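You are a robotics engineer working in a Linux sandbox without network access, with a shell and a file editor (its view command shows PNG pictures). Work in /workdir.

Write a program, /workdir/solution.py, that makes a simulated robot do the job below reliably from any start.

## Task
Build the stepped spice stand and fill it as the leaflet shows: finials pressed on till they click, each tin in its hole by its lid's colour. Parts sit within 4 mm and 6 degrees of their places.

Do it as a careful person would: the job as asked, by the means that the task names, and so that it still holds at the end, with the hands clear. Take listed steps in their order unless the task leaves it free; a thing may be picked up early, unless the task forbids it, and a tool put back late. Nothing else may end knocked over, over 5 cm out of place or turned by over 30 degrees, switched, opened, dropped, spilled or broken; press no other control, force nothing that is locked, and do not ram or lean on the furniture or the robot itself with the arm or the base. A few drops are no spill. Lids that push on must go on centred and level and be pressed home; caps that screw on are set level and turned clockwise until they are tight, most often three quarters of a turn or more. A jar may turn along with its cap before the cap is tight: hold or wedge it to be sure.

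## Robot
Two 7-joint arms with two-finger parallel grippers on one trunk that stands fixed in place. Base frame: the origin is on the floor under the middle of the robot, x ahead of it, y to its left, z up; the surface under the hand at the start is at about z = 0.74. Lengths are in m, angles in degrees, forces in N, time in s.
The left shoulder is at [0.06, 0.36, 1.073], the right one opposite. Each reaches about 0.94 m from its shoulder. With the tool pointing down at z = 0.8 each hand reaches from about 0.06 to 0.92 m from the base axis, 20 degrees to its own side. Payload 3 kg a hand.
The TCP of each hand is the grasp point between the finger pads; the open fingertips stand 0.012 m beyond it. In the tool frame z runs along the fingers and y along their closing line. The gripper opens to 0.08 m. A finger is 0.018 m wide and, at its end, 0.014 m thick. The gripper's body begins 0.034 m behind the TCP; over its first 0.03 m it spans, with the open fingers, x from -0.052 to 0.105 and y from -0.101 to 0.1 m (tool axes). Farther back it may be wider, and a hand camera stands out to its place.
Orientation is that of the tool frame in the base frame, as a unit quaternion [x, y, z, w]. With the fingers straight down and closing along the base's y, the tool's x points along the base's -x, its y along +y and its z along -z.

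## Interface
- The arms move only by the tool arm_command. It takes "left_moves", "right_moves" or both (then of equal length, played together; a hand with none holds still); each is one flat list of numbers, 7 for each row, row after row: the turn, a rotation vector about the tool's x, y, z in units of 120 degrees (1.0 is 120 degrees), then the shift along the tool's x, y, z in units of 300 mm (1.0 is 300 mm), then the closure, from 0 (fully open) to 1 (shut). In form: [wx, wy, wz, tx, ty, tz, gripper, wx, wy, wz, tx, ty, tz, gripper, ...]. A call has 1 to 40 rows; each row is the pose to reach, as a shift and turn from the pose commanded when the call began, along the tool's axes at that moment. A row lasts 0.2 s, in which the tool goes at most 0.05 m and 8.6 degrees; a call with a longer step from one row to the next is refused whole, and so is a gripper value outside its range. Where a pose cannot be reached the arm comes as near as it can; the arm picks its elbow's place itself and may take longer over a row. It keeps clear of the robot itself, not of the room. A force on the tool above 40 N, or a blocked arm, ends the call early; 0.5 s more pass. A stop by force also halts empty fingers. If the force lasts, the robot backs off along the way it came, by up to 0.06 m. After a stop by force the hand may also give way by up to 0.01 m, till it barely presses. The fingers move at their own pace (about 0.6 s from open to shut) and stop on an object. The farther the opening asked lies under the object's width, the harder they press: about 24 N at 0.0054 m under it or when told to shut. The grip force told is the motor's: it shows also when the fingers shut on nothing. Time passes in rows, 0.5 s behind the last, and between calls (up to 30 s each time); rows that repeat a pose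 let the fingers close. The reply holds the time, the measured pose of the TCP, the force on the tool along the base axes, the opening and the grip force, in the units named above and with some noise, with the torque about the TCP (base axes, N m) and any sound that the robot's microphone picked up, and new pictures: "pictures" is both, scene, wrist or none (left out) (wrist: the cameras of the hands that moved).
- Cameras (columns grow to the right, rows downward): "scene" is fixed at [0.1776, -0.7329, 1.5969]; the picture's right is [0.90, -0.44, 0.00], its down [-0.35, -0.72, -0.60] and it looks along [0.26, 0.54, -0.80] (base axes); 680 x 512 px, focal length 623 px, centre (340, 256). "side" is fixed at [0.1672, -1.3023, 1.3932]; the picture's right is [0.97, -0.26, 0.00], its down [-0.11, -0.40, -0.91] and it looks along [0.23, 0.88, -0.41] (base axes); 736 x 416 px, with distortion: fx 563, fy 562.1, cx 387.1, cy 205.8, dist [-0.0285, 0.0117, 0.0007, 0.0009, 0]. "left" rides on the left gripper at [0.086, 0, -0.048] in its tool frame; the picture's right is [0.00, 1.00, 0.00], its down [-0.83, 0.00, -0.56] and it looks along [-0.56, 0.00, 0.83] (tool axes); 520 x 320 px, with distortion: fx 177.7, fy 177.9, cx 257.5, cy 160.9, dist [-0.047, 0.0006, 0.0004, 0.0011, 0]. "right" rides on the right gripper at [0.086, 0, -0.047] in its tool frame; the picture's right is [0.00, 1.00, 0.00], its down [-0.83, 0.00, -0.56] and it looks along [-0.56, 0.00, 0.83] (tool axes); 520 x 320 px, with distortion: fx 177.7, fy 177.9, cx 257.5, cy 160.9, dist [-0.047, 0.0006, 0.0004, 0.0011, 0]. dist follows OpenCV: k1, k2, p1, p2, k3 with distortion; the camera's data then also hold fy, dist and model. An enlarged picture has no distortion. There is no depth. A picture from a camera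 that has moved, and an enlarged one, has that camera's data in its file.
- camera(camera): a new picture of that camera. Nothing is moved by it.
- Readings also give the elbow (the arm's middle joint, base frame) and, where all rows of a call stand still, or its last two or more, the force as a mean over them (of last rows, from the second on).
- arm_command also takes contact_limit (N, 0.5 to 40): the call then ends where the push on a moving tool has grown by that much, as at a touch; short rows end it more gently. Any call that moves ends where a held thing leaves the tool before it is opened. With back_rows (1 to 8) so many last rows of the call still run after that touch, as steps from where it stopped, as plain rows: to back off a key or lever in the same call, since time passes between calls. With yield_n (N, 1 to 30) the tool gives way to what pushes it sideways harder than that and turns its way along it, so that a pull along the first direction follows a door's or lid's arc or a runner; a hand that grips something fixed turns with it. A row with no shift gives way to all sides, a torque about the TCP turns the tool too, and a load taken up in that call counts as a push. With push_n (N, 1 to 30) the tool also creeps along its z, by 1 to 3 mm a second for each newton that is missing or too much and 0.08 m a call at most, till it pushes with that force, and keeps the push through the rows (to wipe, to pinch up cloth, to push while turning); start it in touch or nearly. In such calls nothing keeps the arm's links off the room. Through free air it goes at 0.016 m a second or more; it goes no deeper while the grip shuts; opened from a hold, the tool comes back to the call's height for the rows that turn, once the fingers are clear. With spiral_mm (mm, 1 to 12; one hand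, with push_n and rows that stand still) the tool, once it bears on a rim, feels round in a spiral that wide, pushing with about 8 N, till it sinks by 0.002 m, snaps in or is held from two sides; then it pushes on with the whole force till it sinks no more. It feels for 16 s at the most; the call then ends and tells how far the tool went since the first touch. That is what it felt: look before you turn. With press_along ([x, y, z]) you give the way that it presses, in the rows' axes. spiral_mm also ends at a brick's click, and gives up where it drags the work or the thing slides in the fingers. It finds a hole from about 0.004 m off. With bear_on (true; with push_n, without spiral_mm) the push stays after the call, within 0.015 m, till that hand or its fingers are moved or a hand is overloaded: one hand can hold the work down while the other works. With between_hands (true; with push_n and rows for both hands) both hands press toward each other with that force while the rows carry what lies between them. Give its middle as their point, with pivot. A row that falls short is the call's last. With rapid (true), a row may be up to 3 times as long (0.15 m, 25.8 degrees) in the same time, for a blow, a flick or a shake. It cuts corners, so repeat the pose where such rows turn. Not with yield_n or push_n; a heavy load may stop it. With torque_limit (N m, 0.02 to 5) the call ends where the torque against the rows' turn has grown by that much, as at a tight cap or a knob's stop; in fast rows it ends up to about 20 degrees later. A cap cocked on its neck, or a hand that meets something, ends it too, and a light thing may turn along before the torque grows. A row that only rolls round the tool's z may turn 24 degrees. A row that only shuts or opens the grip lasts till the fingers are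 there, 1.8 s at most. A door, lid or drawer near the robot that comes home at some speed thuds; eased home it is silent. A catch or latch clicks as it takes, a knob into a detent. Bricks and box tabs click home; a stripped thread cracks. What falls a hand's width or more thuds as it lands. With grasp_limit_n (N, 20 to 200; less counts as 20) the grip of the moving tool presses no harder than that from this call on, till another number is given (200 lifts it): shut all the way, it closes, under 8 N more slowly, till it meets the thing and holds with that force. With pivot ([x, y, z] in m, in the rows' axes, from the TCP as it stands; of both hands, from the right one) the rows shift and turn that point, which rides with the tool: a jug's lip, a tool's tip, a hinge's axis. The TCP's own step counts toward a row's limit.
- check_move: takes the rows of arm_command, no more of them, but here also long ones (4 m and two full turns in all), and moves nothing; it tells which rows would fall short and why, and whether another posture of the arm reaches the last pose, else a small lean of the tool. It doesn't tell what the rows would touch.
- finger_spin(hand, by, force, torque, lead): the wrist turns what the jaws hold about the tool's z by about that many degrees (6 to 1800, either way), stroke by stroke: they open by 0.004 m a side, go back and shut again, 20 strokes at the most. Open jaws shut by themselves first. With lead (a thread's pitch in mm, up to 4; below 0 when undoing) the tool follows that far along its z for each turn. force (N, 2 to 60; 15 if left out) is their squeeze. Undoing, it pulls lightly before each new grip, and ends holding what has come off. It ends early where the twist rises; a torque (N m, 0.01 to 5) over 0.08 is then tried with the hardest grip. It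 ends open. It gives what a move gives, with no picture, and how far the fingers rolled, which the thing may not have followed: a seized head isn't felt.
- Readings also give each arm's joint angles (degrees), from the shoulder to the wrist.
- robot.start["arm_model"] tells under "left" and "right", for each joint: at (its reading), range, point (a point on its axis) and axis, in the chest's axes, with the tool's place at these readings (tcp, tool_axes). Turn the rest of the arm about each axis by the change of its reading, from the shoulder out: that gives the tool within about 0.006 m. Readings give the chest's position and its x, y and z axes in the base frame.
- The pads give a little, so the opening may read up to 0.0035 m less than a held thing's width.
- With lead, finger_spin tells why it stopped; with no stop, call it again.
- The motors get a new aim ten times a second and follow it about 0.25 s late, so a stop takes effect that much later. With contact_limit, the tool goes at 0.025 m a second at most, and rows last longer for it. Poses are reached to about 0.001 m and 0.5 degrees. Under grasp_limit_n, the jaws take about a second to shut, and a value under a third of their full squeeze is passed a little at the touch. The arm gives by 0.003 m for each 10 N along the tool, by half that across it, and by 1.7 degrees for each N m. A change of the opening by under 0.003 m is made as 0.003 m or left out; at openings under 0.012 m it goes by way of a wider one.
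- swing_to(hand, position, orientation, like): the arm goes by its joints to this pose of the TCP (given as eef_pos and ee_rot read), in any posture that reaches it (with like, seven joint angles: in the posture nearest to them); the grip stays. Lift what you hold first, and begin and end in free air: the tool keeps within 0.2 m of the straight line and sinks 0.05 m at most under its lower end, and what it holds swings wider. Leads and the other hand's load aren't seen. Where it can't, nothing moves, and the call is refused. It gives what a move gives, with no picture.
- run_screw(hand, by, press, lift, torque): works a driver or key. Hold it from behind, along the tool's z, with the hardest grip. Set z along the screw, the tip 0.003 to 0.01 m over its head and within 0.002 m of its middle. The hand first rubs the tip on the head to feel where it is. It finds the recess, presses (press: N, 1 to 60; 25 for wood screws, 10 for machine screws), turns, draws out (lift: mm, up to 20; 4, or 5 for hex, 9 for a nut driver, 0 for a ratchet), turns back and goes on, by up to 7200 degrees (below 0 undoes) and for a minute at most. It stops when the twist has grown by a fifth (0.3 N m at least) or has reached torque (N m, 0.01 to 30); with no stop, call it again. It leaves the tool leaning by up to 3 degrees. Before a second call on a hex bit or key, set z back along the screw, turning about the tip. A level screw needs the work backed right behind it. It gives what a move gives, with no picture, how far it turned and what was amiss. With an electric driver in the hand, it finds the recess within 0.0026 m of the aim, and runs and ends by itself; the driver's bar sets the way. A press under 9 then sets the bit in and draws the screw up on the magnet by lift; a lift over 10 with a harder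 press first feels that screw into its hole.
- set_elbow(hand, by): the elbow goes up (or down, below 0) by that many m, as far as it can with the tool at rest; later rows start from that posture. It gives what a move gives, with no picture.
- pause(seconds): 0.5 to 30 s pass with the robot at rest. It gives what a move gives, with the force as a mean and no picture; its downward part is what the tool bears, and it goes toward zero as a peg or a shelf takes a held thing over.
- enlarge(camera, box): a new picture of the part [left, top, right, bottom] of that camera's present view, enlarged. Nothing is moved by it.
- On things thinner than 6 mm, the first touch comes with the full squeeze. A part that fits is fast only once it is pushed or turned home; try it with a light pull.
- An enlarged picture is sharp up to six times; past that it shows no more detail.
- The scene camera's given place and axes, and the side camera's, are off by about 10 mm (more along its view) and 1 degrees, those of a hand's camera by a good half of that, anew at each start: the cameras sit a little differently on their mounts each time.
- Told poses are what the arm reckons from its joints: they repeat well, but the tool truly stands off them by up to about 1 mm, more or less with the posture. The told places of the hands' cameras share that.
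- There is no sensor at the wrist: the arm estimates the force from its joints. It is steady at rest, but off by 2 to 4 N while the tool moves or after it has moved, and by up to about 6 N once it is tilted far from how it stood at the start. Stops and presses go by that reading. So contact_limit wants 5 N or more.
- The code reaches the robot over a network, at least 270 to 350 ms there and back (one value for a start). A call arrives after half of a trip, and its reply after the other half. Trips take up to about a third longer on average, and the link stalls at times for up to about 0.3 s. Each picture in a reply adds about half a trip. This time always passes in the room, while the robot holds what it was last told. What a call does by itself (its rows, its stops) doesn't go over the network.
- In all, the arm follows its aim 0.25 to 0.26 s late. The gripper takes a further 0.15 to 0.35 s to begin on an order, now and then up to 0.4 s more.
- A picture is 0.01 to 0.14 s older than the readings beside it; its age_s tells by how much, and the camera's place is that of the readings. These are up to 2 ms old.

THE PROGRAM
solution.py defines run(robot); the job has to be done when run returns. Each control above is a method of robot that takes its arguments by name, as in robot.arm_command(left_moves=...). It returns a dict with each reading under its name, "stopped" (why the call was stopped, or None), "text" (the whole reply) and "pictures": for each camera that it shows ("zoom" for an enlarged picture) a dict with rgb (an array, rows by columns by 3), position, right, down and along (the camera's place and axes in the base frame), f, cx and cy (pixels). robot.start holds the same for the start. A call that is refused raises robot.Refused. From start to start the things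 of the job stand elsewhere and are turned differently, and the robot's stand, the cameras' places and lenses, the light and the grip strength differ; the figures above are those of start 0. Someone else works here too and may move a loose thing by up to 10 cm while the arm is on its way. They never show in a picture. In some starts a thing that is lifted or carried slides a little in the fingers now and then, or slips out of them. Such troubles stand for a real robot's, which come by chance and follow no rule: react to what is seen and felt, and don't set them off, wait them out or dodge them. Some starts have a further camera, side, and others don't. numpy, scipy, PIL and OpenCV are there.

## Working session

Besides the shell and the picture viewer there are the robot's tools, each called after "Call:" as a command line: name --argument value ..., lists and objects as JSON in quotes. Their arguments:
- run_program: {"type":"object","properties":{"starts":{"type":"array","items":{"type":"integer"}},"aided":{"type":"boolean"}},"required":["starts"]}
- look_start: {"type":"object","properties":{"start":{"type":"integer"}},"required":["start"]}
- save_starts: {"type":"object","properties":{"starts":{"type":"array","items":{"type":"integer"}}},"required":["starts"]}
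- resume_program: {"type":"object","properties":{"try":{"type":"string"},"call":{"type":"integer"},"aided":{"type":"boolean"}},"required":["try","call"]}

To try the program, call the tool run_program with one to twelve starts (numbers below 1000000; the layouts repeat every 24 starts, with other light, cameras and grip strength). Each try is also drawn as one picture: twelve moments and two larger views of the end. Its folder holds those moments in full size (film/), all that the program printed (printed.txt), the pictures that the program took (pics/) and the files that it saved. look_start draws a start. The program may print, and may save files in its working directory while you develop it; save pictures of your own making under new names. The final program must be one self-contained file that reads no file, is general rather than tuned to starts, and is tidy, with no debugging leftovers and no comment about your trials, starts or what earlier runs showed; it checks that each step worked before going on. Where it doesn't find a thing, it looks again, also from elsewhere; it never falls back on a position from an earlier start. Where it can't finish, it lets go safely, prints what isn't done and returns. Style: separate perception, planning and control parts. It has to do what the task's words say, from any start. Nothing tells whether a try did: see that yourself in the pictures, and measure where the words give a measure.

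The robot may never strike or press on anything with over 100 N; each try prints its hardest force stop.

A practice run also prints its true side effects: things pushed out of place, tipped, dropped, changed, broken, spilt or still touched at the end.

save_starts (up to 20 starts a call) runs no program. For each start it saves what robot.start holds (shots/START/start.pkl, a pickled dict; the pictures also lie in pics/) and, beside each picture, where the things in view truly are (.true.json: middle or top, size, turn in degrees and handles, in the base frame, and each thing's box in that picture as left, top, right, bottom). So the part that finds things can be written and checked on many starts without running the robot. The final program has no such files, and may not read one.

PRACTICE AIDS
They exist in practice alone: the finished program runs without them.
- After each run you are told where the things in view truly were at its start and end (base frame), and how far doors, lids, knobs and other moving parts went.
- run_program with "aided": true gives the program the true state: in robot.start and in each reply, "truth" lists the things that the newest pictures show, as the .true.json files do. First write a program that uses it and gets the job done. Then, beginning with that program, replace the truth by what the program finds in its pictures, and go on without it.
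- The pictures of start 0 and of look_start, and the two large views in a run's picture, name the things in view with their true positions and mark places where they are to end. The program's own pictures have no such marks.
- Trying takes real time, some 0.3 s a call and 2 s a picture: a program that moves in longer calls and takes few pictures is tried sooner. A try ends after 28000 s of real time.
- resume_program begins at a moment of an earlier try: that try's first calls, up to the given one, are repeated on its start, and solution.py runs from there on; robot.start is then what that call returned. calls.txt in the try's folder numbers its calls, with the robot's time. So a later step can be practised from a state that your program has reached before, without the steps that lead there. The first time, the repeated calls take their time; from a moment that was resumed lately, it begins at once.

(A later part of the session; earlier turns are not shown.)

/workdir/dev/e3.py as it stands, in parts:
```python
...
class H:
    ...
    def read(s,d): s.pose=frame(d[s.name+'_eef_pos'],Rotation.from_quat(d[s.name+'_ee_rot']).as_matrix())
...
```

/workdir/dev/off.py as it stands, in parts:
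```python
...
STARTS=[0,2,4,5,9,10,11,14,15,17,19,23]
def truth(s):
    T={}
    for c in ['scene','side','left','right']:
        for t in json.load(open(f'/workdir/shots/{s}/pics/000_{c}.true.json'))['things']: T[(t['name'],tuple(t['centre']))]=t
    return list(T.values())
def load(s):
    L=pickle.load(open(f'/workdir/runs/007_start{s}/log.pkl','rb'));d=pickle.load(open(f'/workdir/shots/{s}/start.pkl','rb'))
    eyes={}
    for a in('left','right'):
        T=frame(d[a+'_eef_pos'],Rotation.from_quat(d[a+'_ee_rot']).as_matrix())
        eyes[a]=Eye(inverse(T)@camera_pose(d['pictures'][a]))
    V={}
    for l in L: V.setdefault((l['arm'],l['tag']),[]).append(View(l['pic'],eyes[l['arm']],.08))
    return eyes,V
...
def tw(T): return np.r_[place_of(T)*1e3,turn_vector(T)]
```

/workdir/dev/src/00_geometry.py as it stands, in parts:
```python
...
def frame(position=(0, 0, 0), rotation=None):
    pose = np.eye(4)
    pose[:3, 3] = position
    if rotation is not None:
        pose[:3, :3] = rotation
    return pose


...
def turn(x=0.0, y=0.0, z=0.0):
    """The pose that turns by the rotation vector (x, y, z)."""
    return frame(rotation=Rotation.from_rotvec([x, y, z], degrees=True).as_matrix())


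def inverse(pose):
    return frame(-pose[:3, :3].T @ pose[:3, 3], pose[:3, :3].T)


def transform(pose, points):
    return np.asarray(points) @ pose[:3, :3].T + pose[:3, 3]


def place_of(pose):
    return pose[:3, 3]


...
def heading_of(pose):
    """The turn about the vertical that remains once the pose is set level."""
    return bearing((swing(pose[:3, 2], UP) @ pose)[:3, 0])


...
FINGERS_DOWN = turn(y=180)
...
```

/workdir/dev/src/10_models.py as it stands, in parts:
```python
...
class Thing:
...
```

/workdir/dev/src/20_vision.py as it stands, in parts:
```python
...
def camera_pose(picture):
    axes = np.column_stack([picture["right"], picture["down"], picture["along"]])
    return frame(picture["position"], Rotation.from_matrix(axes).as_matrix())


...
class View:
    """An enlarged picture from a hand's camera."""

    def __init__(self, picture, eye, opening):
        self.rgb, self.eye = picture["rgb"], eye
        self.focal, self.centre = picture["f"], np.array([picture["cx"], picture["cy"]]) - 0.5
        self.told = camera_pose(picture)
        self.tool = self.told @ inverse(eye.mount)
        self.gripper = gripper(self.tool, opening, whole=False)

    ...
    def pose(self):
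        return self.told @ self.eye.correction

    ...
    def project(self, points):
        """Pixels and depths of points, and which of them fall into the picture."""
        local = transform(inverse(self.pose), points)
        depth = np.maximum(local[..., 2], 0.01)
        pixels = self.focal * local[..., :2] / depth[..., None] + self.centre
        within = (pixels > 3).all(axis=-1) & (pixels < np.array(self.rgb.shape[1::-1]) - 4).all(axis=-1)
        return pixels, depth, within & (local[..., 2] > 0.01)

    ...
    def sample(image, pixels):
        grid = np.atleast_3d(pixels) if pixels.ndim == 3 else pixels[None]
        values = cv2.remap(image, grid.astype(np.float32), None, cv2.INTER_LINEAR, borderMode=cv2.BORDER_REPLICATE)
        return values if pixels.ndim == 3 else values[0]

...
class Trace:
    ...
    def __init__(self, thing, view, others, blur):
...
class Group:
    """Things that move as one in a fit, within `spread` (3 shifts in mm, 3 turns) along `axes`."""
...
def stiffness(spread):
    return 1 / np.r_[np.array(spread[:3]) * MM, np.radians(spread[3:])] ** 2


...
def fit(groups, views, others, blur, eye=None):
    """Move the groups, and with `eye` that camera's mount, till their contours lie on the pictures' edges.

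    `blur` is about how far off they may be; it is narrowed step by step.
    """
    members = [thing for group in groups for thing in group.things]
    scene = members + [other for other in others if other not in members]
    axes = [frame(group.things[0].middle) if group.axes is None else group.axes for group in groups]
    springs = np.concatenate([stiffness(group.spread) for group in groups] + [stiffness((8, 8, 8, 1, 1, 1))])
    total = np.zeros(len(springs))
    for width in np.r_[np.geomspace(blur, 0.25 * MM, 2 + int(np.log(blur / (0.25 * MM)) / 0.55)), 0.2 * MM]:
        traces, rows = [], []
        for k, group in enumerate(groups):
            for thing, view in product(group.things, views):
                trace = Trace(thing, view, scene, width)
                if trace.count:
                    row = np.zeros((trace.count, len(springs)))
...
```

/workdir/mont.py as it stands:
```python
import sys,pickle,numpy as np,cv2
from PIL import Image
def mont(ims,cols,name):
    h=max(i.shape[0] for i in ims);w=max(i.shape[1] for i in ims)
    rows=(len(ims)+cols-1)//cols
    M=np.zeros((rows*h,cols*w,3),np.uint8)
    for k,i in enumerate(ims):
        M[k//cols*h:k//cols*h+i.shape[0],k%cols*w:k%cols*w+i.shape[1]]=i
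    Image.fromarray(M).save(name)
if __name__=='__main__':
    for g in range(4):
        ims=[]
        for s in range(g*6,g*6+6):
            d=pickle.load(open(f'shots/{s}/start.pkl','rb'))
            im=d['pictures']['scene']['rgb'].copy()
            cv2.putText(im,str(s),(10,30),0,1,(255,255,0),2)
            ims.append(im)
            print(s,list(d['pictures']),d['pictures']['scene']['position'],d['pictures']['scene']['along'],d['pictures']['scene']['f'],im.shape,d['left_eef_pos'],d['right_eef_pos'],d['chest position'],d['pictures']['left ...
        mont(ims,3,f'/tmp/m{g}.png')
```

```bash
cd /workdir/dev; python3 - <<'E'
from off import *
for s in (0,):
    L=pickle.load(open(f'/workdir/runs/007_start{s}/log.pkl','rb'))
    for l in L[:11]:
        C=camera_pose(l['pic']);n=transform(l['pose'],[.086,0,-.0472])
        print(l['tag'],place_of(l['pose']),round(heading_of(l['pose']@FINGERS_DOWN)),place_of(C)*1e3,((place_of(C)-n)*1e3).round(1))
L=pickle.load(open('/workdir/runs/004_start1/log.pkl','rb'))
for l in L[:14]:
    C=camera_pose(l['pic']);n=l['p']+l['R']@[.086,0,-.0472]
    print(l['tag'],l['p'],place_of(C)*1e3,((place_of(C)-n)*1e3).round(1))
E
```

```text
over [ 0.487 -0.121  1.148] 0 [ 419.6 -120.  1219.2] [ 0.2  0.3 -0.2]
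cal [ 0.411 -0.067  0.96 ] -20 [ 339.1  -40.6 1021.5] [-0.3 -0.1  0.1]
cal [ 0.442 -0.024  0.939] 50 [ 407.   -65.  1021.4] [-0.3  0.6  0.1]
cal [ 0.427 -0.119  0.975] 110 [ 455.6 -198.8 1021.7] [-0.6  0.8  0.1]
cal [ 0.383 -0.061  0.946] 170 [ 443.2  -71.7 1022.3] [-1.   0.2  0.2]
zone [ 0.495 -0.186  1.05 ] 0 [ 427.1 -185.6 1121.3] [-0.3  0.6  0.4]
zone [ 0.495 -0.186  1.05 ] 0 [ 427.1 -185.6 1121.4] [-0.3  0.6  0.5]
zone [ 0.495 -0.426  1.05 ] 0 [ 427.  -425.7 1121.6] [-0.4  0.8  0.4]
zone [ 0.495 -0.426  1.05 ] 0 [ 427.  -425.6 1121.6] [-0.4  0.9  0.4]
leaf [ 0.544 -0.215  1.005] 0 [ 457.6 -214.9 1052.2] [-0.  -0.3 -0.1]
leaf [ 0.544 -0.215  1.005] 0 [ 457.5 -214.9 1052.3] [-0.1 -0.3  0. ]
fingers [ 0.498 -0.21   1.084] [ 411.1 -210.3 1131.4] [-0.9  0.2 -0.1]
fingerL [ 0.498 -0.21   1.084] [ 411.1 -210.3 1131.4] [-0.9  0.2 -0.1]
fingerR [ 0.498 -0.21   1.084] [ 411.1 -210.3 1131.4] [-0.9  0.2 -0.1]
rails [ 0.674 -0.054  0.893] [628.4 -53.6 980. ] [-0.9  0.1  0.1]
rails [ 0.673 -0.045  0.893] [626.6 -44.7 980. ] [-1.   0.3  0. ]
rails [ 0.615 -0.053  0.974] [ 569.5  -52.2 1061.2] [-0.4  0.4 -0.2]
rails [ 0.596 -0.053  0.933] [509.5 -53.1 981.1] [-0.7  0.   0.1]
rails [ 0.631 -0.009  0.894] [629.2 -53.1 981. ] [-1.1  0.4 -0.1]
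rails [ 0.63  -0.087  0.934] [ 628.9 -172.5  981.1] [-1.2  0.6 -0.1]
rails [ 0.614 -0.05   0.907] [668.9 -82.2 980.1] [-1.   0.6 -0.3]
rails [ 0.662 -0.047  0.887] [ 628.9 -102.5  960.8] [-1.   0.6  0.4]
rails [ 0.662 -0.059  0.907] [629.1  -3.6 981. ] [-1.2 -0.3  0. ]
railend [0.634 0.03  0.833] [588.3  30.1 920.1] [-0.5  0.2  0. ]
plinth [ 0.501 -0.049  0.932] [ 455.4  -48.9 1019.5] [-0.8  0.2 -0.2]
```

```bash
cd /workdir/dev; python3 - <<'E'
p='src/20_vision.py';s=open(p).read()
s=s.replace('''    def __init__(self, picture, eye, opening):''','''    def __init__(self, picture, eye, tcp, opening):''').replace('''        self.told = camera_pose(picture)
        self.tool = self.told @ inverse(eye.mount)
''','''        self.tool = frame(tcp, (camera_pose(picture) @ inverse(eye.mount))[:3, :3])
''').replace("return self.told @ self.eye.correction","return self.tool @ self.eye.mount @ self.eye.correction").replace("stiffness((8, 8, 8, 1, 1, 1))","stiffness((6, 6, 12, 1, 1, 1))")
open(p,'w').write(s)
p='off.py';s=open(p).read()
s=s.replace("View(l['pic'],eyes[l['arm']],.08)","View(l['pic'],eyes[l['arm']],place_of(camera_pose(l['pic'])@inverse(eyes[l['arm']].mount)) if cam else place_of(l['pose']),.08)").replace("def load(s):","def load(s,cam=False):");open(p,'w').write(s)
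E
cat > t1.py <<'E'
from off import *
S={}
for cam,zs in((1,1),(0,1),(0,.01)):
  out=[]
  for s in STARTS:
    eyes,V=load(s,cam);tr=truth(s)
    for a in('right','left'):
        th=[Thing({'rack plinth':PLINTH,'holed rail':RAIL}[t['name']],frame([*t['centre'][:2],.7518])@turn(z=t['yaw']+90)) for t in tr if t['name'] in('rack plinth','holed rail')]
        p0=[t.pose.copy() for t in th]
        fit([Group([t],(15,15,zs,.01,.01,3)) for t in th],V[a,'cal'],[],.012,eyes[a])
        e=tw(inverse(p0[0])@th[0].pose)[:3];d=[]
        for v in V[a,'cal']:
            t2=[Thing(t.shape,t.pose) for t in th];fit([Group(t2,(5,5,5,.01,.01,1))],[v],[],.001);d.append(place_of(t2[0].pose)-place_of(th[0].pose))
        out.append([*e,*np.std(d,axis=0)*1e3])
    S[s]={a:eyes[a].correction for a in eyes}
  print(cam,zs,'mean',np.mean(out,0),'std',np.std(out,0))
pickle.dump(S,open('/tmp/cal.pkl','wb'))
ims=[]
for s in (0,11,17):
    eyes,V=load(s);eyes['right'].correction=S[s]['right'];v=V['right','leaf'][0]
    for sl in (0,):
        u,w=np.meshgrid(np.arange(1000),np.arange(400))
        X=np.stack([0*u+.009,(u-500)*.00014,.02-w*.00014],-1)
        im=v.sample(v.rgb,v.project(transform(v.tool,X))[0]).copy()
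        im[::36,::3]=(0,255,255);im[::3,500%36::36]=(0,255,255)
        ims.append(im)
mont(ims,2,'/tmp/a.png')
E
python3 t1.py
```

```text
1 1 mean [ 0.054 -0.022  0.02   0.101  0.088  0.1  ] std [0.653 0.786 0.769 0.077 0.052 0.035]
0 1 mean [-0.061 -0.175 -0.247  0.121  0.113  0.12 ] std [0.376 0.651 0.762 0.094 0.07  0.056]
0 0.01 mean [-0.065 -0.172 -0.001  0.115  0.169  0.121] std [0.387 0.643 0.001 0.084 0.132 0.059]
```

View /tmp/a.png

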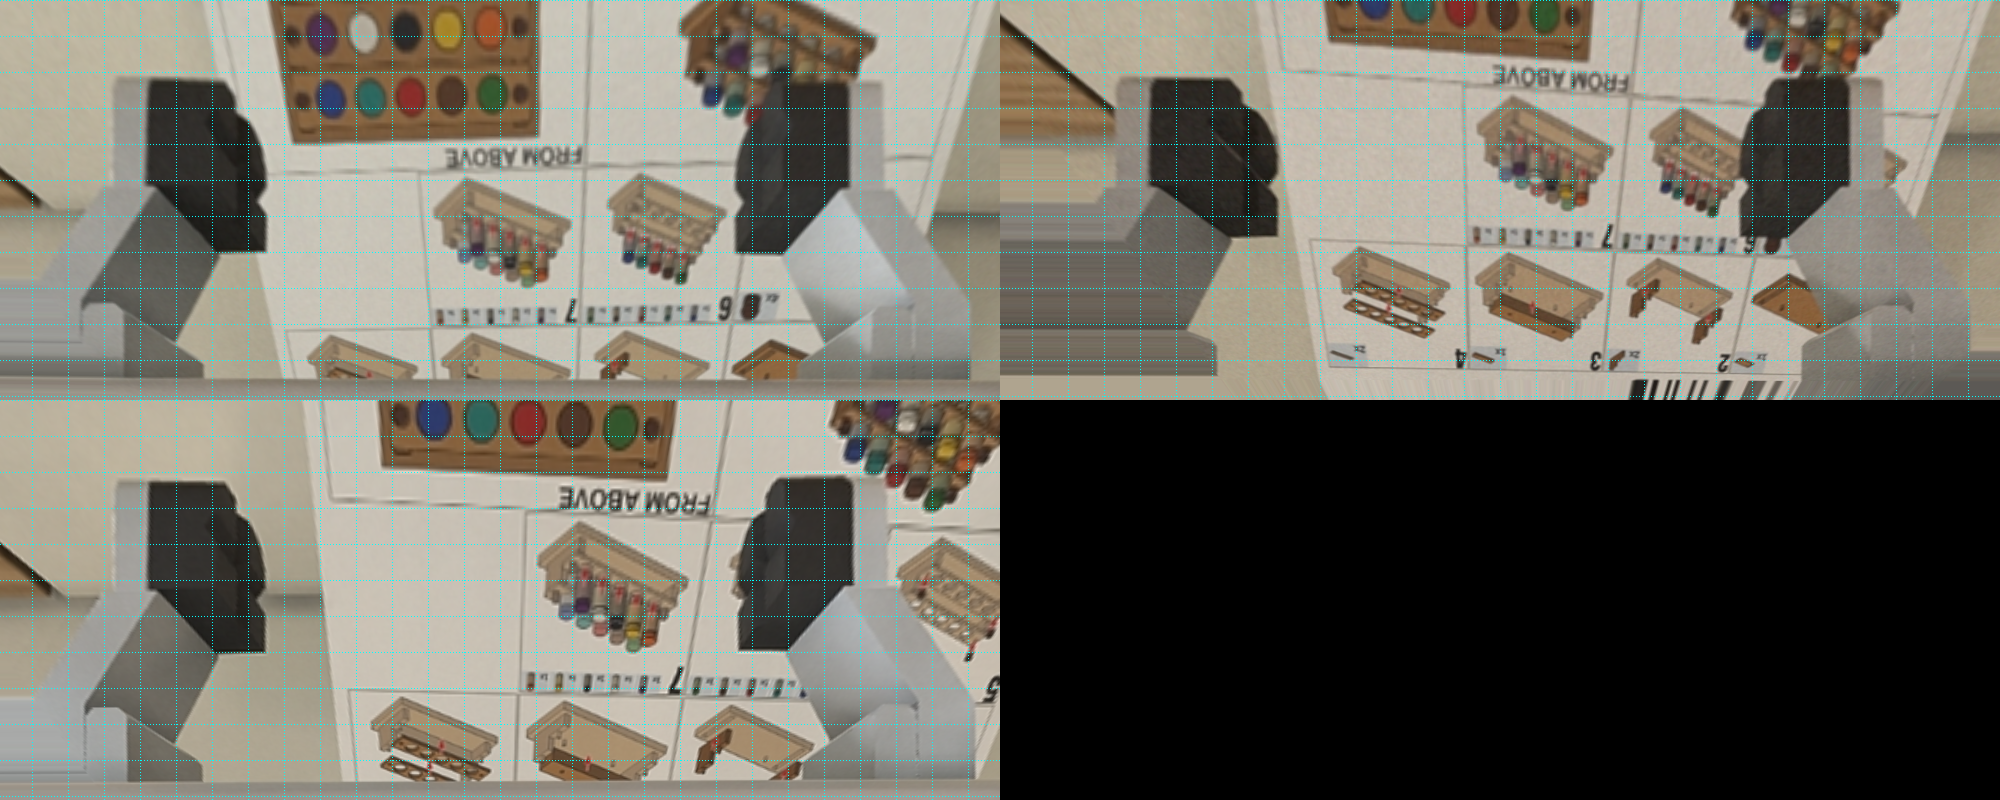

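```bash
cd /workdir; ls; ls dev dev/src runs | head -80; wc -l dev/src/*.py
```

```text
dev
mont.py
pics
runs
shots
solution.py
start0
dev:
base0.py
e1.py
e2.py
e3.py
m1.py
m2.py
m3.py
meas.py
off.py
src
t1.py

dev/src:
00_geometry.py
10_models.py
20_vision.py

runs:
003_start1
004_start1
005_start14
006_start14
007_start0
007_start10
007_start11
007_start14
007_start15
007_start17
007_start19
007_start2
007_start23
007_start4
007_start5
007_start9
  105 dev/src/00_geometry.py
  226 dev/src/10_models.py
  193 dev/src/20_vision.py
  524 total
```

```bash
cd /workdir/dev; cat src/00_geometry.py src/10_models.py
```

```text
"""Build the stepped spice stand and fill it as its leaflet shows.

The file has six parts: geometry, models of the things, perception, planning, control and the job.
Poses are 4 x 4 matrices in the base frame; lengths are in metres and angles in degrees.
"""
from dataclasses import dataclass, field
from functools import cache, cached_property
from itertools import product

import cv2
import numpy as np
from scipy.optimize import linear_sum_assignment
from scipy.spatial.transform import Rotation

# ======================================================================================
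# Geometry
# ======================================================================================

MM = 0.001
UP = np.array([0.0, 0.0, 1.0])


def frame(position=(0, 0, 0), rotation=None):
    pose = np.eye(4)
    pose[:3, 3] = position
    if rotation is not None:
        pose[:3, :3] = rotation
    return pose


def shift(x=0.0, y=0.0, z=0.0):
    return frame((x, y, z))


def turn(x=0.0, y=0.0, z=0.0):
    """The pose that turns by the rotation vector (x, y, z)."""
    return frame(rotation=Rotation.from_rotvec([x, y, z], degrees=True).as_matrix())


def inverse(pose):
    return frame(-pose[:3, :3].T @ pose[:3, 3], pose[:3, :3].T)


def transform(pose, points):
    return np.asarray(points) @ pose[:3, :3].T + pose[:3, 3]


def place_of(pose):
    return pose[:3, 3]


def turn_vector(pose):
    return Rotation.from_matrix(pose[:3, :3]).as_rotvec(degrees=True)


def norm(vectors):
    return np.linalg.norm(vectors, axis=-1)


def unit(vectors):
    return vectors / np.maximum(norm(vectors), 1e-12)[..., None]


def wrap(angle, period=360.0):
    return (angle + period / 2) % period - period / 2


def bearing(vector):
    return float(np.degrees(np.arctan2(vector[1], vector[0])))


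def angle_between(a, b):
    return float(np.degrees(np.arccos(np.clip(unit(a) @ unit(b), -1, 1))))


def swing(a, b):
    """The least turn that takes direction a to direction b."""
    return turn(*unit(np.cross(a, b)) * angle_between(a, b))


def lean_of(pose):
    return angle_between(pose[:3, 2], UP)


def heading_of(pose):
    """The turn about the vertical that remains once the pose is set level."""
    return bearing((swing(pose[:3, 2], UP) @ pose)[:3, 0])


def levelled(pose):
    return frame(place_of(pose)) @ turn(z=heading_of(pose))


def pose_gap(a, b):
    """Distance and angle between two poses."""
    return norm(place_of(a) - place_of(b)), norm(turn_vector(inverse(a) @ b))


FINGERS_DOWN = turn(y=180)


def tool_pose(position, heading, tilt=0.0):
    """Fingers down, the hand's camera looking towards `heading`; `tilt` raises the camera's side."""
    return frame(position) @ turn(z=heading) @ turn(y=tilt) @ FINGERS_DOWN


# ======================================================================================
# Models of the things (their figures in millimetres)
# ======================================================================================

def spaced(low, high, step):
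    """The middles of equal pieces of a span, none longer than `step`."""
    count = max(1, int(np.ceil((high - low) / step)))
    return low + (np.arange(count) + 0.5) * (high - low) / count


def outline(x0, x1, y0, y1, z):
    corners = [(x0, y0, z), (x1, y0, z), (x1, y1, z), (x0, y1, z)]
    return list(zip(corners, corners[1:] + corners[:1]))


def box_edges(x0, x1, y0, y1, z0, z1):
    uprights = [((x, y, z0), (x, y, z1)) for x in (x0, x1) for y in (y0, y1)]
    return outline(x0, x1, y0, y1, z0) + outline(x0, x1, y0, y1, z1) + uprights


class Shape:
    """A rigid thing: the solids that it fills and the edges that a camera sees on it.

    boxes: (x0, x1, y0, y1, z0, z1); rods and bores: upright (x, y, radius, z0, z1);
    balls: (z, radius); lines: pairs of points; rings: level circles (x, y, z, radius).
    `period` is the turn about z after which it looks the same, 0 for a round thing.
    """

    def __init__(self, name, skin, period, boxes=(), rods=(), balls=(), bores=(), lines=(), rings=(), step=4.0):
        self.name, self.skin, self.period, self.step = name, skin, period, step * MM
        self.boxes, self.rods, self.balls, self.bores, self.lines, self.rings = (
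            np.array(items, float) * MM for items in (boxes, rods, balls, bores, lines, rings))
        ends = [(b[0::2], b[1::2]) for b in self.boxes]
        ends += [((x - r, y - r, z0), (x + r, y + r, z1)) for x, y, r, z0, z1 in self.rods]
        ends += [((-r, -r, z - r), (r, r, z + r)) for z, r in self.balls]
        self.low, self.high = np.min(ends, axis=(0, 1)), np.max(ends, axis=(0, 1))
        self.middle = (self.low + self.high) / 2
        self.radius = norm(self.high - self.low) / 2
        self.corners = np.array(list(product(*zip(self.low, self.high))))

    @cached_property
    def creases(self):
        """Points and directions along the edges that don't depend on the viewpoint."""
        points, ways = [np.empty((0, 3))], [np.empty((0, 3))]
        for a, b in self.lines:
            along = spaced(0, norm(b - a), self.step)[:, None]
            points.append(a + along * unit(b - a))
            ways.append(np.tile(unit(b - a), (len(along), 1)))
        for x, y, z, r in self.rings:
            t = spaced(0, 2 * np.pi, min(self.step / r, 0.5))
            points.append(np.c_[x + r * np.cos(t), y + r * np.sin(t), np.full(len(t), z)])
            ways.append(np.c_[-np.sin(t), np.cos(t), 0 * t])
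        return np.vstack(points), np.vstack(ways)

    def contour(self, eye):
        """Points and directions along all edges and outlines as seen from `eye`, hidden or not."""
        points, ways = [self.creases[0]], [self.creases[1]]
        for x, y, r, z0, z1 in self.rods:
            offset = eye[:2] - (x, y)
            if norm(offset) > 1.5 * r:
                z = spaced(z0, z1, min(self.step, 2.5 * MM))
                for t in np.radians(bearing(offset)) + np.arccos(r / norm(offset)) * np.array([1, -1]):
                    points.append(np.c_[0 * z + x + r * np.cos(t), 0 * z + y + r * np.sin(t), z])
                    ways.append(np.tile(UP, (len(z), 1)))
        for z, r in self.balls:
            sight = eye - z * UP
            near = min(r / norm(sight), 0.9)
            a = unit(np.cross(sight, [0.3, 0.9, 0.1]))
            b = np.cross(unit(sight), a)
            t = spaced(0, 2 * np.pi, self.step / r)[:, None]
            points.append(z * UP + r * near * unit(sight) + r * np.sqrt(1 - near ** 2) * (np.cos(t) * a + np.sin(t) * b))
            ways.append(np.cos(t) * b - np.sin(t) * a)
        return np.vstack(points), np.vstack(ways)

    @cached_property
    def surface(self):
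        """Points spread over the outside."""
        step, points = 1.5 * self.step, []
        for box in self.boxes:
            spans = [spaced(box[2 * i], box[2 * i + 1], step) for i in range(3)]
            for i in range(3):
                points += product(*spans[:i], box[2 * i:2 * i + 2], *spans[i + 1:])
        for x, y, r, z0, z1 in self.rods:
            circle = [(np.cos(t), np.sin(t)) for t in spaced(0, 2 * np.pi, min(step / r, 1.0))]
            points += [(x + r * c, y + r * s, z) for c, s in circle for z in spaced(z0, z1, step)]
            points += [(x + k * r * c, y + k * r * s, z) for c, s in circle for k in (0.4, 0.8) for z in (z0, z1)]
        for z, r in self.balls:
            points += list(z * UP + r * unit(np.array(list(product(spaced(-1, 1, 0.5), repeat=3)))))
        points = np.array(points)
        return points[np.abs(self.distance(points)) < 0.2 * MM]

    def distance(self, points):
        """Signed distance of points from the solid, below zero inside."""
        def outside(excess):
            return norm(np.maximum(excess, 0)) + np.minimum(excess.max(axis=1), 0)

        def from_rod(x, y, r, z0, z1):
            return outside(np.c_[norm(points[:, :2] - (x, y)) - r, np.maximum(z0 - points[:, 2], points[:, 2] - z1)])

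        gaps = [outside(np.maximum(box[0::2] - points, points - box[1::2])) for box in self.boxes]
        gaps += [from_rod(*rod) for rod in self.rods]
        gaps += [norm(points - z * UP) - r for z, r in self.balls]
        return np.max([np.min(gaps, axis=0)] + [-from_rod(*bore) for bore in self.bores], axis=0)

    def hides(self, points, eye, shrink):
        """Which points lie behind the solid, taken `shrink` smaller all round, as seen from `eye`."""
        rays = eye - points + 1e-12
        hidden = np.zeros(len(points), bool)

        def crosses(enter, leave):
            return (enter < leave) & (leave > 0) & (enter < 1)

        def through_round(offset, ray, r):
            a, b = (ray * ray).sum(axis=1), (offset * ray).sum(axis=1)
            root = np.sqrt(np.maximum(b * b - a * ((offset * offset).sum(axis=1) - r * r), 0))
            return (-b - root) / a, (-b + root) / a

        for box in self.boxes:
            t0, t1 = (box[0::2] + shrink - points) / rays, (box[1::2] - shrink - points) / rays
            hidden |= crosses(np.minimum(t0, t1).max(axis=1), np.maximum(t0, t1).min(axis=1))
        for x, y, r, z0, z1 in self.rods:
            enter, leave = through_round(points[:, :2] - (x, y), rays[:, :2], r - shrink)
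            t0, t1 = (z0 + shrink - points[:, 2]) / rays[:, 2], (z1 - shrink - points[:, 2]) / rays[:, 2]
            hidden |= crosses(np.maximum(enter, np.minimum(t0, t1)), np.minimum(leave, np.maximum(t0, t1)))
        for z, r in self.balls:
            hidden |= crosses(*through_round(points - z * UP, rays, r - shrink))
        return hidden


# The stand's frame: origin under the plinth's middle, x towards the high step, y along the rails.
PLINTH_TOP, SLOT_FLOOR, SLOT_Y, ROW_X, RISER_PIN_Y, RISER_PIN = 20, 8, 137, 31, 76.5, 14
LOW_STEP, HIGH_STEP, SIDE_PIN, RISER_HEIGHT, RAIL_HEIGHT, TIN_HEIGHT = 42, 77, 18, 35, 9, 80
HOLE_YS = (102, 51, 0, -51, -102)
FINIAL_BALL, TIN_RADIUS = 15, 18.3
MAT_THICKNESS = 12 * MM

PLINTH = Shape(
    "plinth", "wood", 360,
    boxes=[(-75, 75, -160, 160, 0, PLINTH_TOP)],
    rods=[(ROW_X, y, 4, PLINTH_TOP, PLINTH_TOP + RISER_PIN) for y in (-RISER_PIN_Y, RISER_PIN_Y)],
    lines=box_edges(-75, 75, -160, 160, 0, PLINTH_TOP)
    + [line for y in (-SLOT_Y, SLOT_Y) for line in outline(-62.8, 62.8, y - 8.8, y + 8.8, PLINTH_TOP)],
    rings=[(ROW_X, y, PLINTH_TOP + RISER_PIN - 0.3, 3.8) for y in (-RISER_PIN_Y, RISER_PIN_Y)], step=5)

SIDE = Shape(
    "stepped side", "wood", 360,
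    boxes=[(-62, 62, -8, 8, 0, LOW_STEP), (0, 62, -8, 8, 0, HIGH_STEP)],
    rods=[(-ROW_X, 0, 4, LOW_STEP, LOW_STEP + SIDE_PIN), (ROW_X, 0, 4, HIGH_STEP, HIGH_STEP + SIDE_PIN)],
    lines=outline(-61.8, 61.8, -8, 8, 0) + outline(-61.8, 0, -8, 8, LOW_STEP) + outline(0, 61.8, -8, 8, HIGH_STEP)
    + [((x, y, z0), (x, y, z1)) for y in (-8, 8)
       for x, z0, z1 in ((-61.8, 0, LOW_STEP), (0, LOW_STEP, HIGH_STEP), (61.8, 0, HIGH_STEP))],
    rings=[(-ROW_X, 0, LOW_STEP + SIDE_PIN - 0.4, 3.9), (ROW_X, 0, HIGH_STEP + SIDE_PIN - 0.4, 3.9)], step=3)

RISER = Shape(
    "riser block", "wood", 180,
    boxes=[(-28, 28, -126, 126, 0, RISER_HEIGHT)],
    bores=[(0, y, 4.6, -20, 60) for y in (-RISER_PIN_Y, RISER_PIN_Y)],
    lines=box_edges(-28, 28, -126, 126, 0, RISER_HEIGHT),
    rings=[(0, y, z, 4.6) for y in (-RISER_PIN_Y, RISER_PIN_Y) for z in (0, RISER_HEIGHT)])

RAIL_HOLES = [(y, 19) for y in HOLE_YS] + [(-SLOT_Y, 4.55), (SLOT_Y, 4.55)]
RAIL = Shape(
    "holed rail", "wood", 180,
    boxes=[(-28, 28, -149, 149, 0, RAIL_HEIGHT)],
    bores=[(0, y, r, -30, 40) for y, r in RAIL_HOLES],
    lines=box_edges(-28, 28, -149, 149, 0, RAIL_HEIGHT),
    rings=[(0, y, z, r) for y, r in RAIL_HOLES for z in (0, RAIL_HEIGHT)])

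FINIAL = Shape(
    "finial", "dark wood", 0,
    rods=[(0, 0, 8.65, 0, 11)], balls=[(FINIAL_BALL, 9.45)], rings=[(0, 0, 0, 8.65)], step=1.5)

TIN = Shape(
    "tin", "label", 0,
    rods=[(0, 0, 18.2, 0, TIN_HEIGHT)],
    rings=[(0, 0, 0.5, 17.8), (0, 0, 79.4, 17.9)] + [(0, 0, z, TIN_RADIUS) for z in (12.6, 17.5, 54.5, 62.6, 65.7)],
    step=3)


@dataclass(eq=False)
class Thing:
    shape: Shape
    pose: np.ndarray
    colour: str = ""

    @property
    def name(self):
        return f"{self.colour} {self.shape.name}".strip()

    @property
    def middle(self):
        return transform(self.pose, self.shape.middle)

    @property
    def corners(self):
        return transform(self.pose, self.shape.corners)

    @property
    def surface(self):
        return transform(self.pose, self.shape.surface)

    def distance(self, points):
        return self.shape.distance(transform(inverse(self.pose), points))

    def hides(self, points, eye, shrink):
        back = inverse(self.pose)
        return self.shape.hides(transform(back, points), transform(back, eye), shrink)


@cache
def gripper_shape(opening_mm, whole):
    """The hand in its tool frame: body and fingers and, if `whole`, also plug, camera and wrist."""
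    boxes = [(-22, 22, -103, 103, -45, -34), (-31, 31, -104, 104, -125, -45)]
    if whole:
        boxes += [(-55, -30, -17, 17, -100, -40), (68, 110, -16, 16, -82, -36), (30, 70, -8, 8, -105, -70),
                  (-48, 48, -48, 48, -230, -105)]
    for x, inner, outer, z0, z1 in ((9, 0, 15, -6, 12), (10, 0, 20, -12, -6), (12, 8, 27, -34, -12)):
        a, b = opening_mm / 2 + inner, opening_mm / 2 + outer
        boxes += [(-x, x, a, b, z0, z1), (-x, x, -b, -a, z0, z1)]
    return Shape("gripper", "", 360, boxes=boxes)


def gripper(pose, opening, whole=True):
    return Thing(gripper_shape(round(opening / MM), whole), pose)
```

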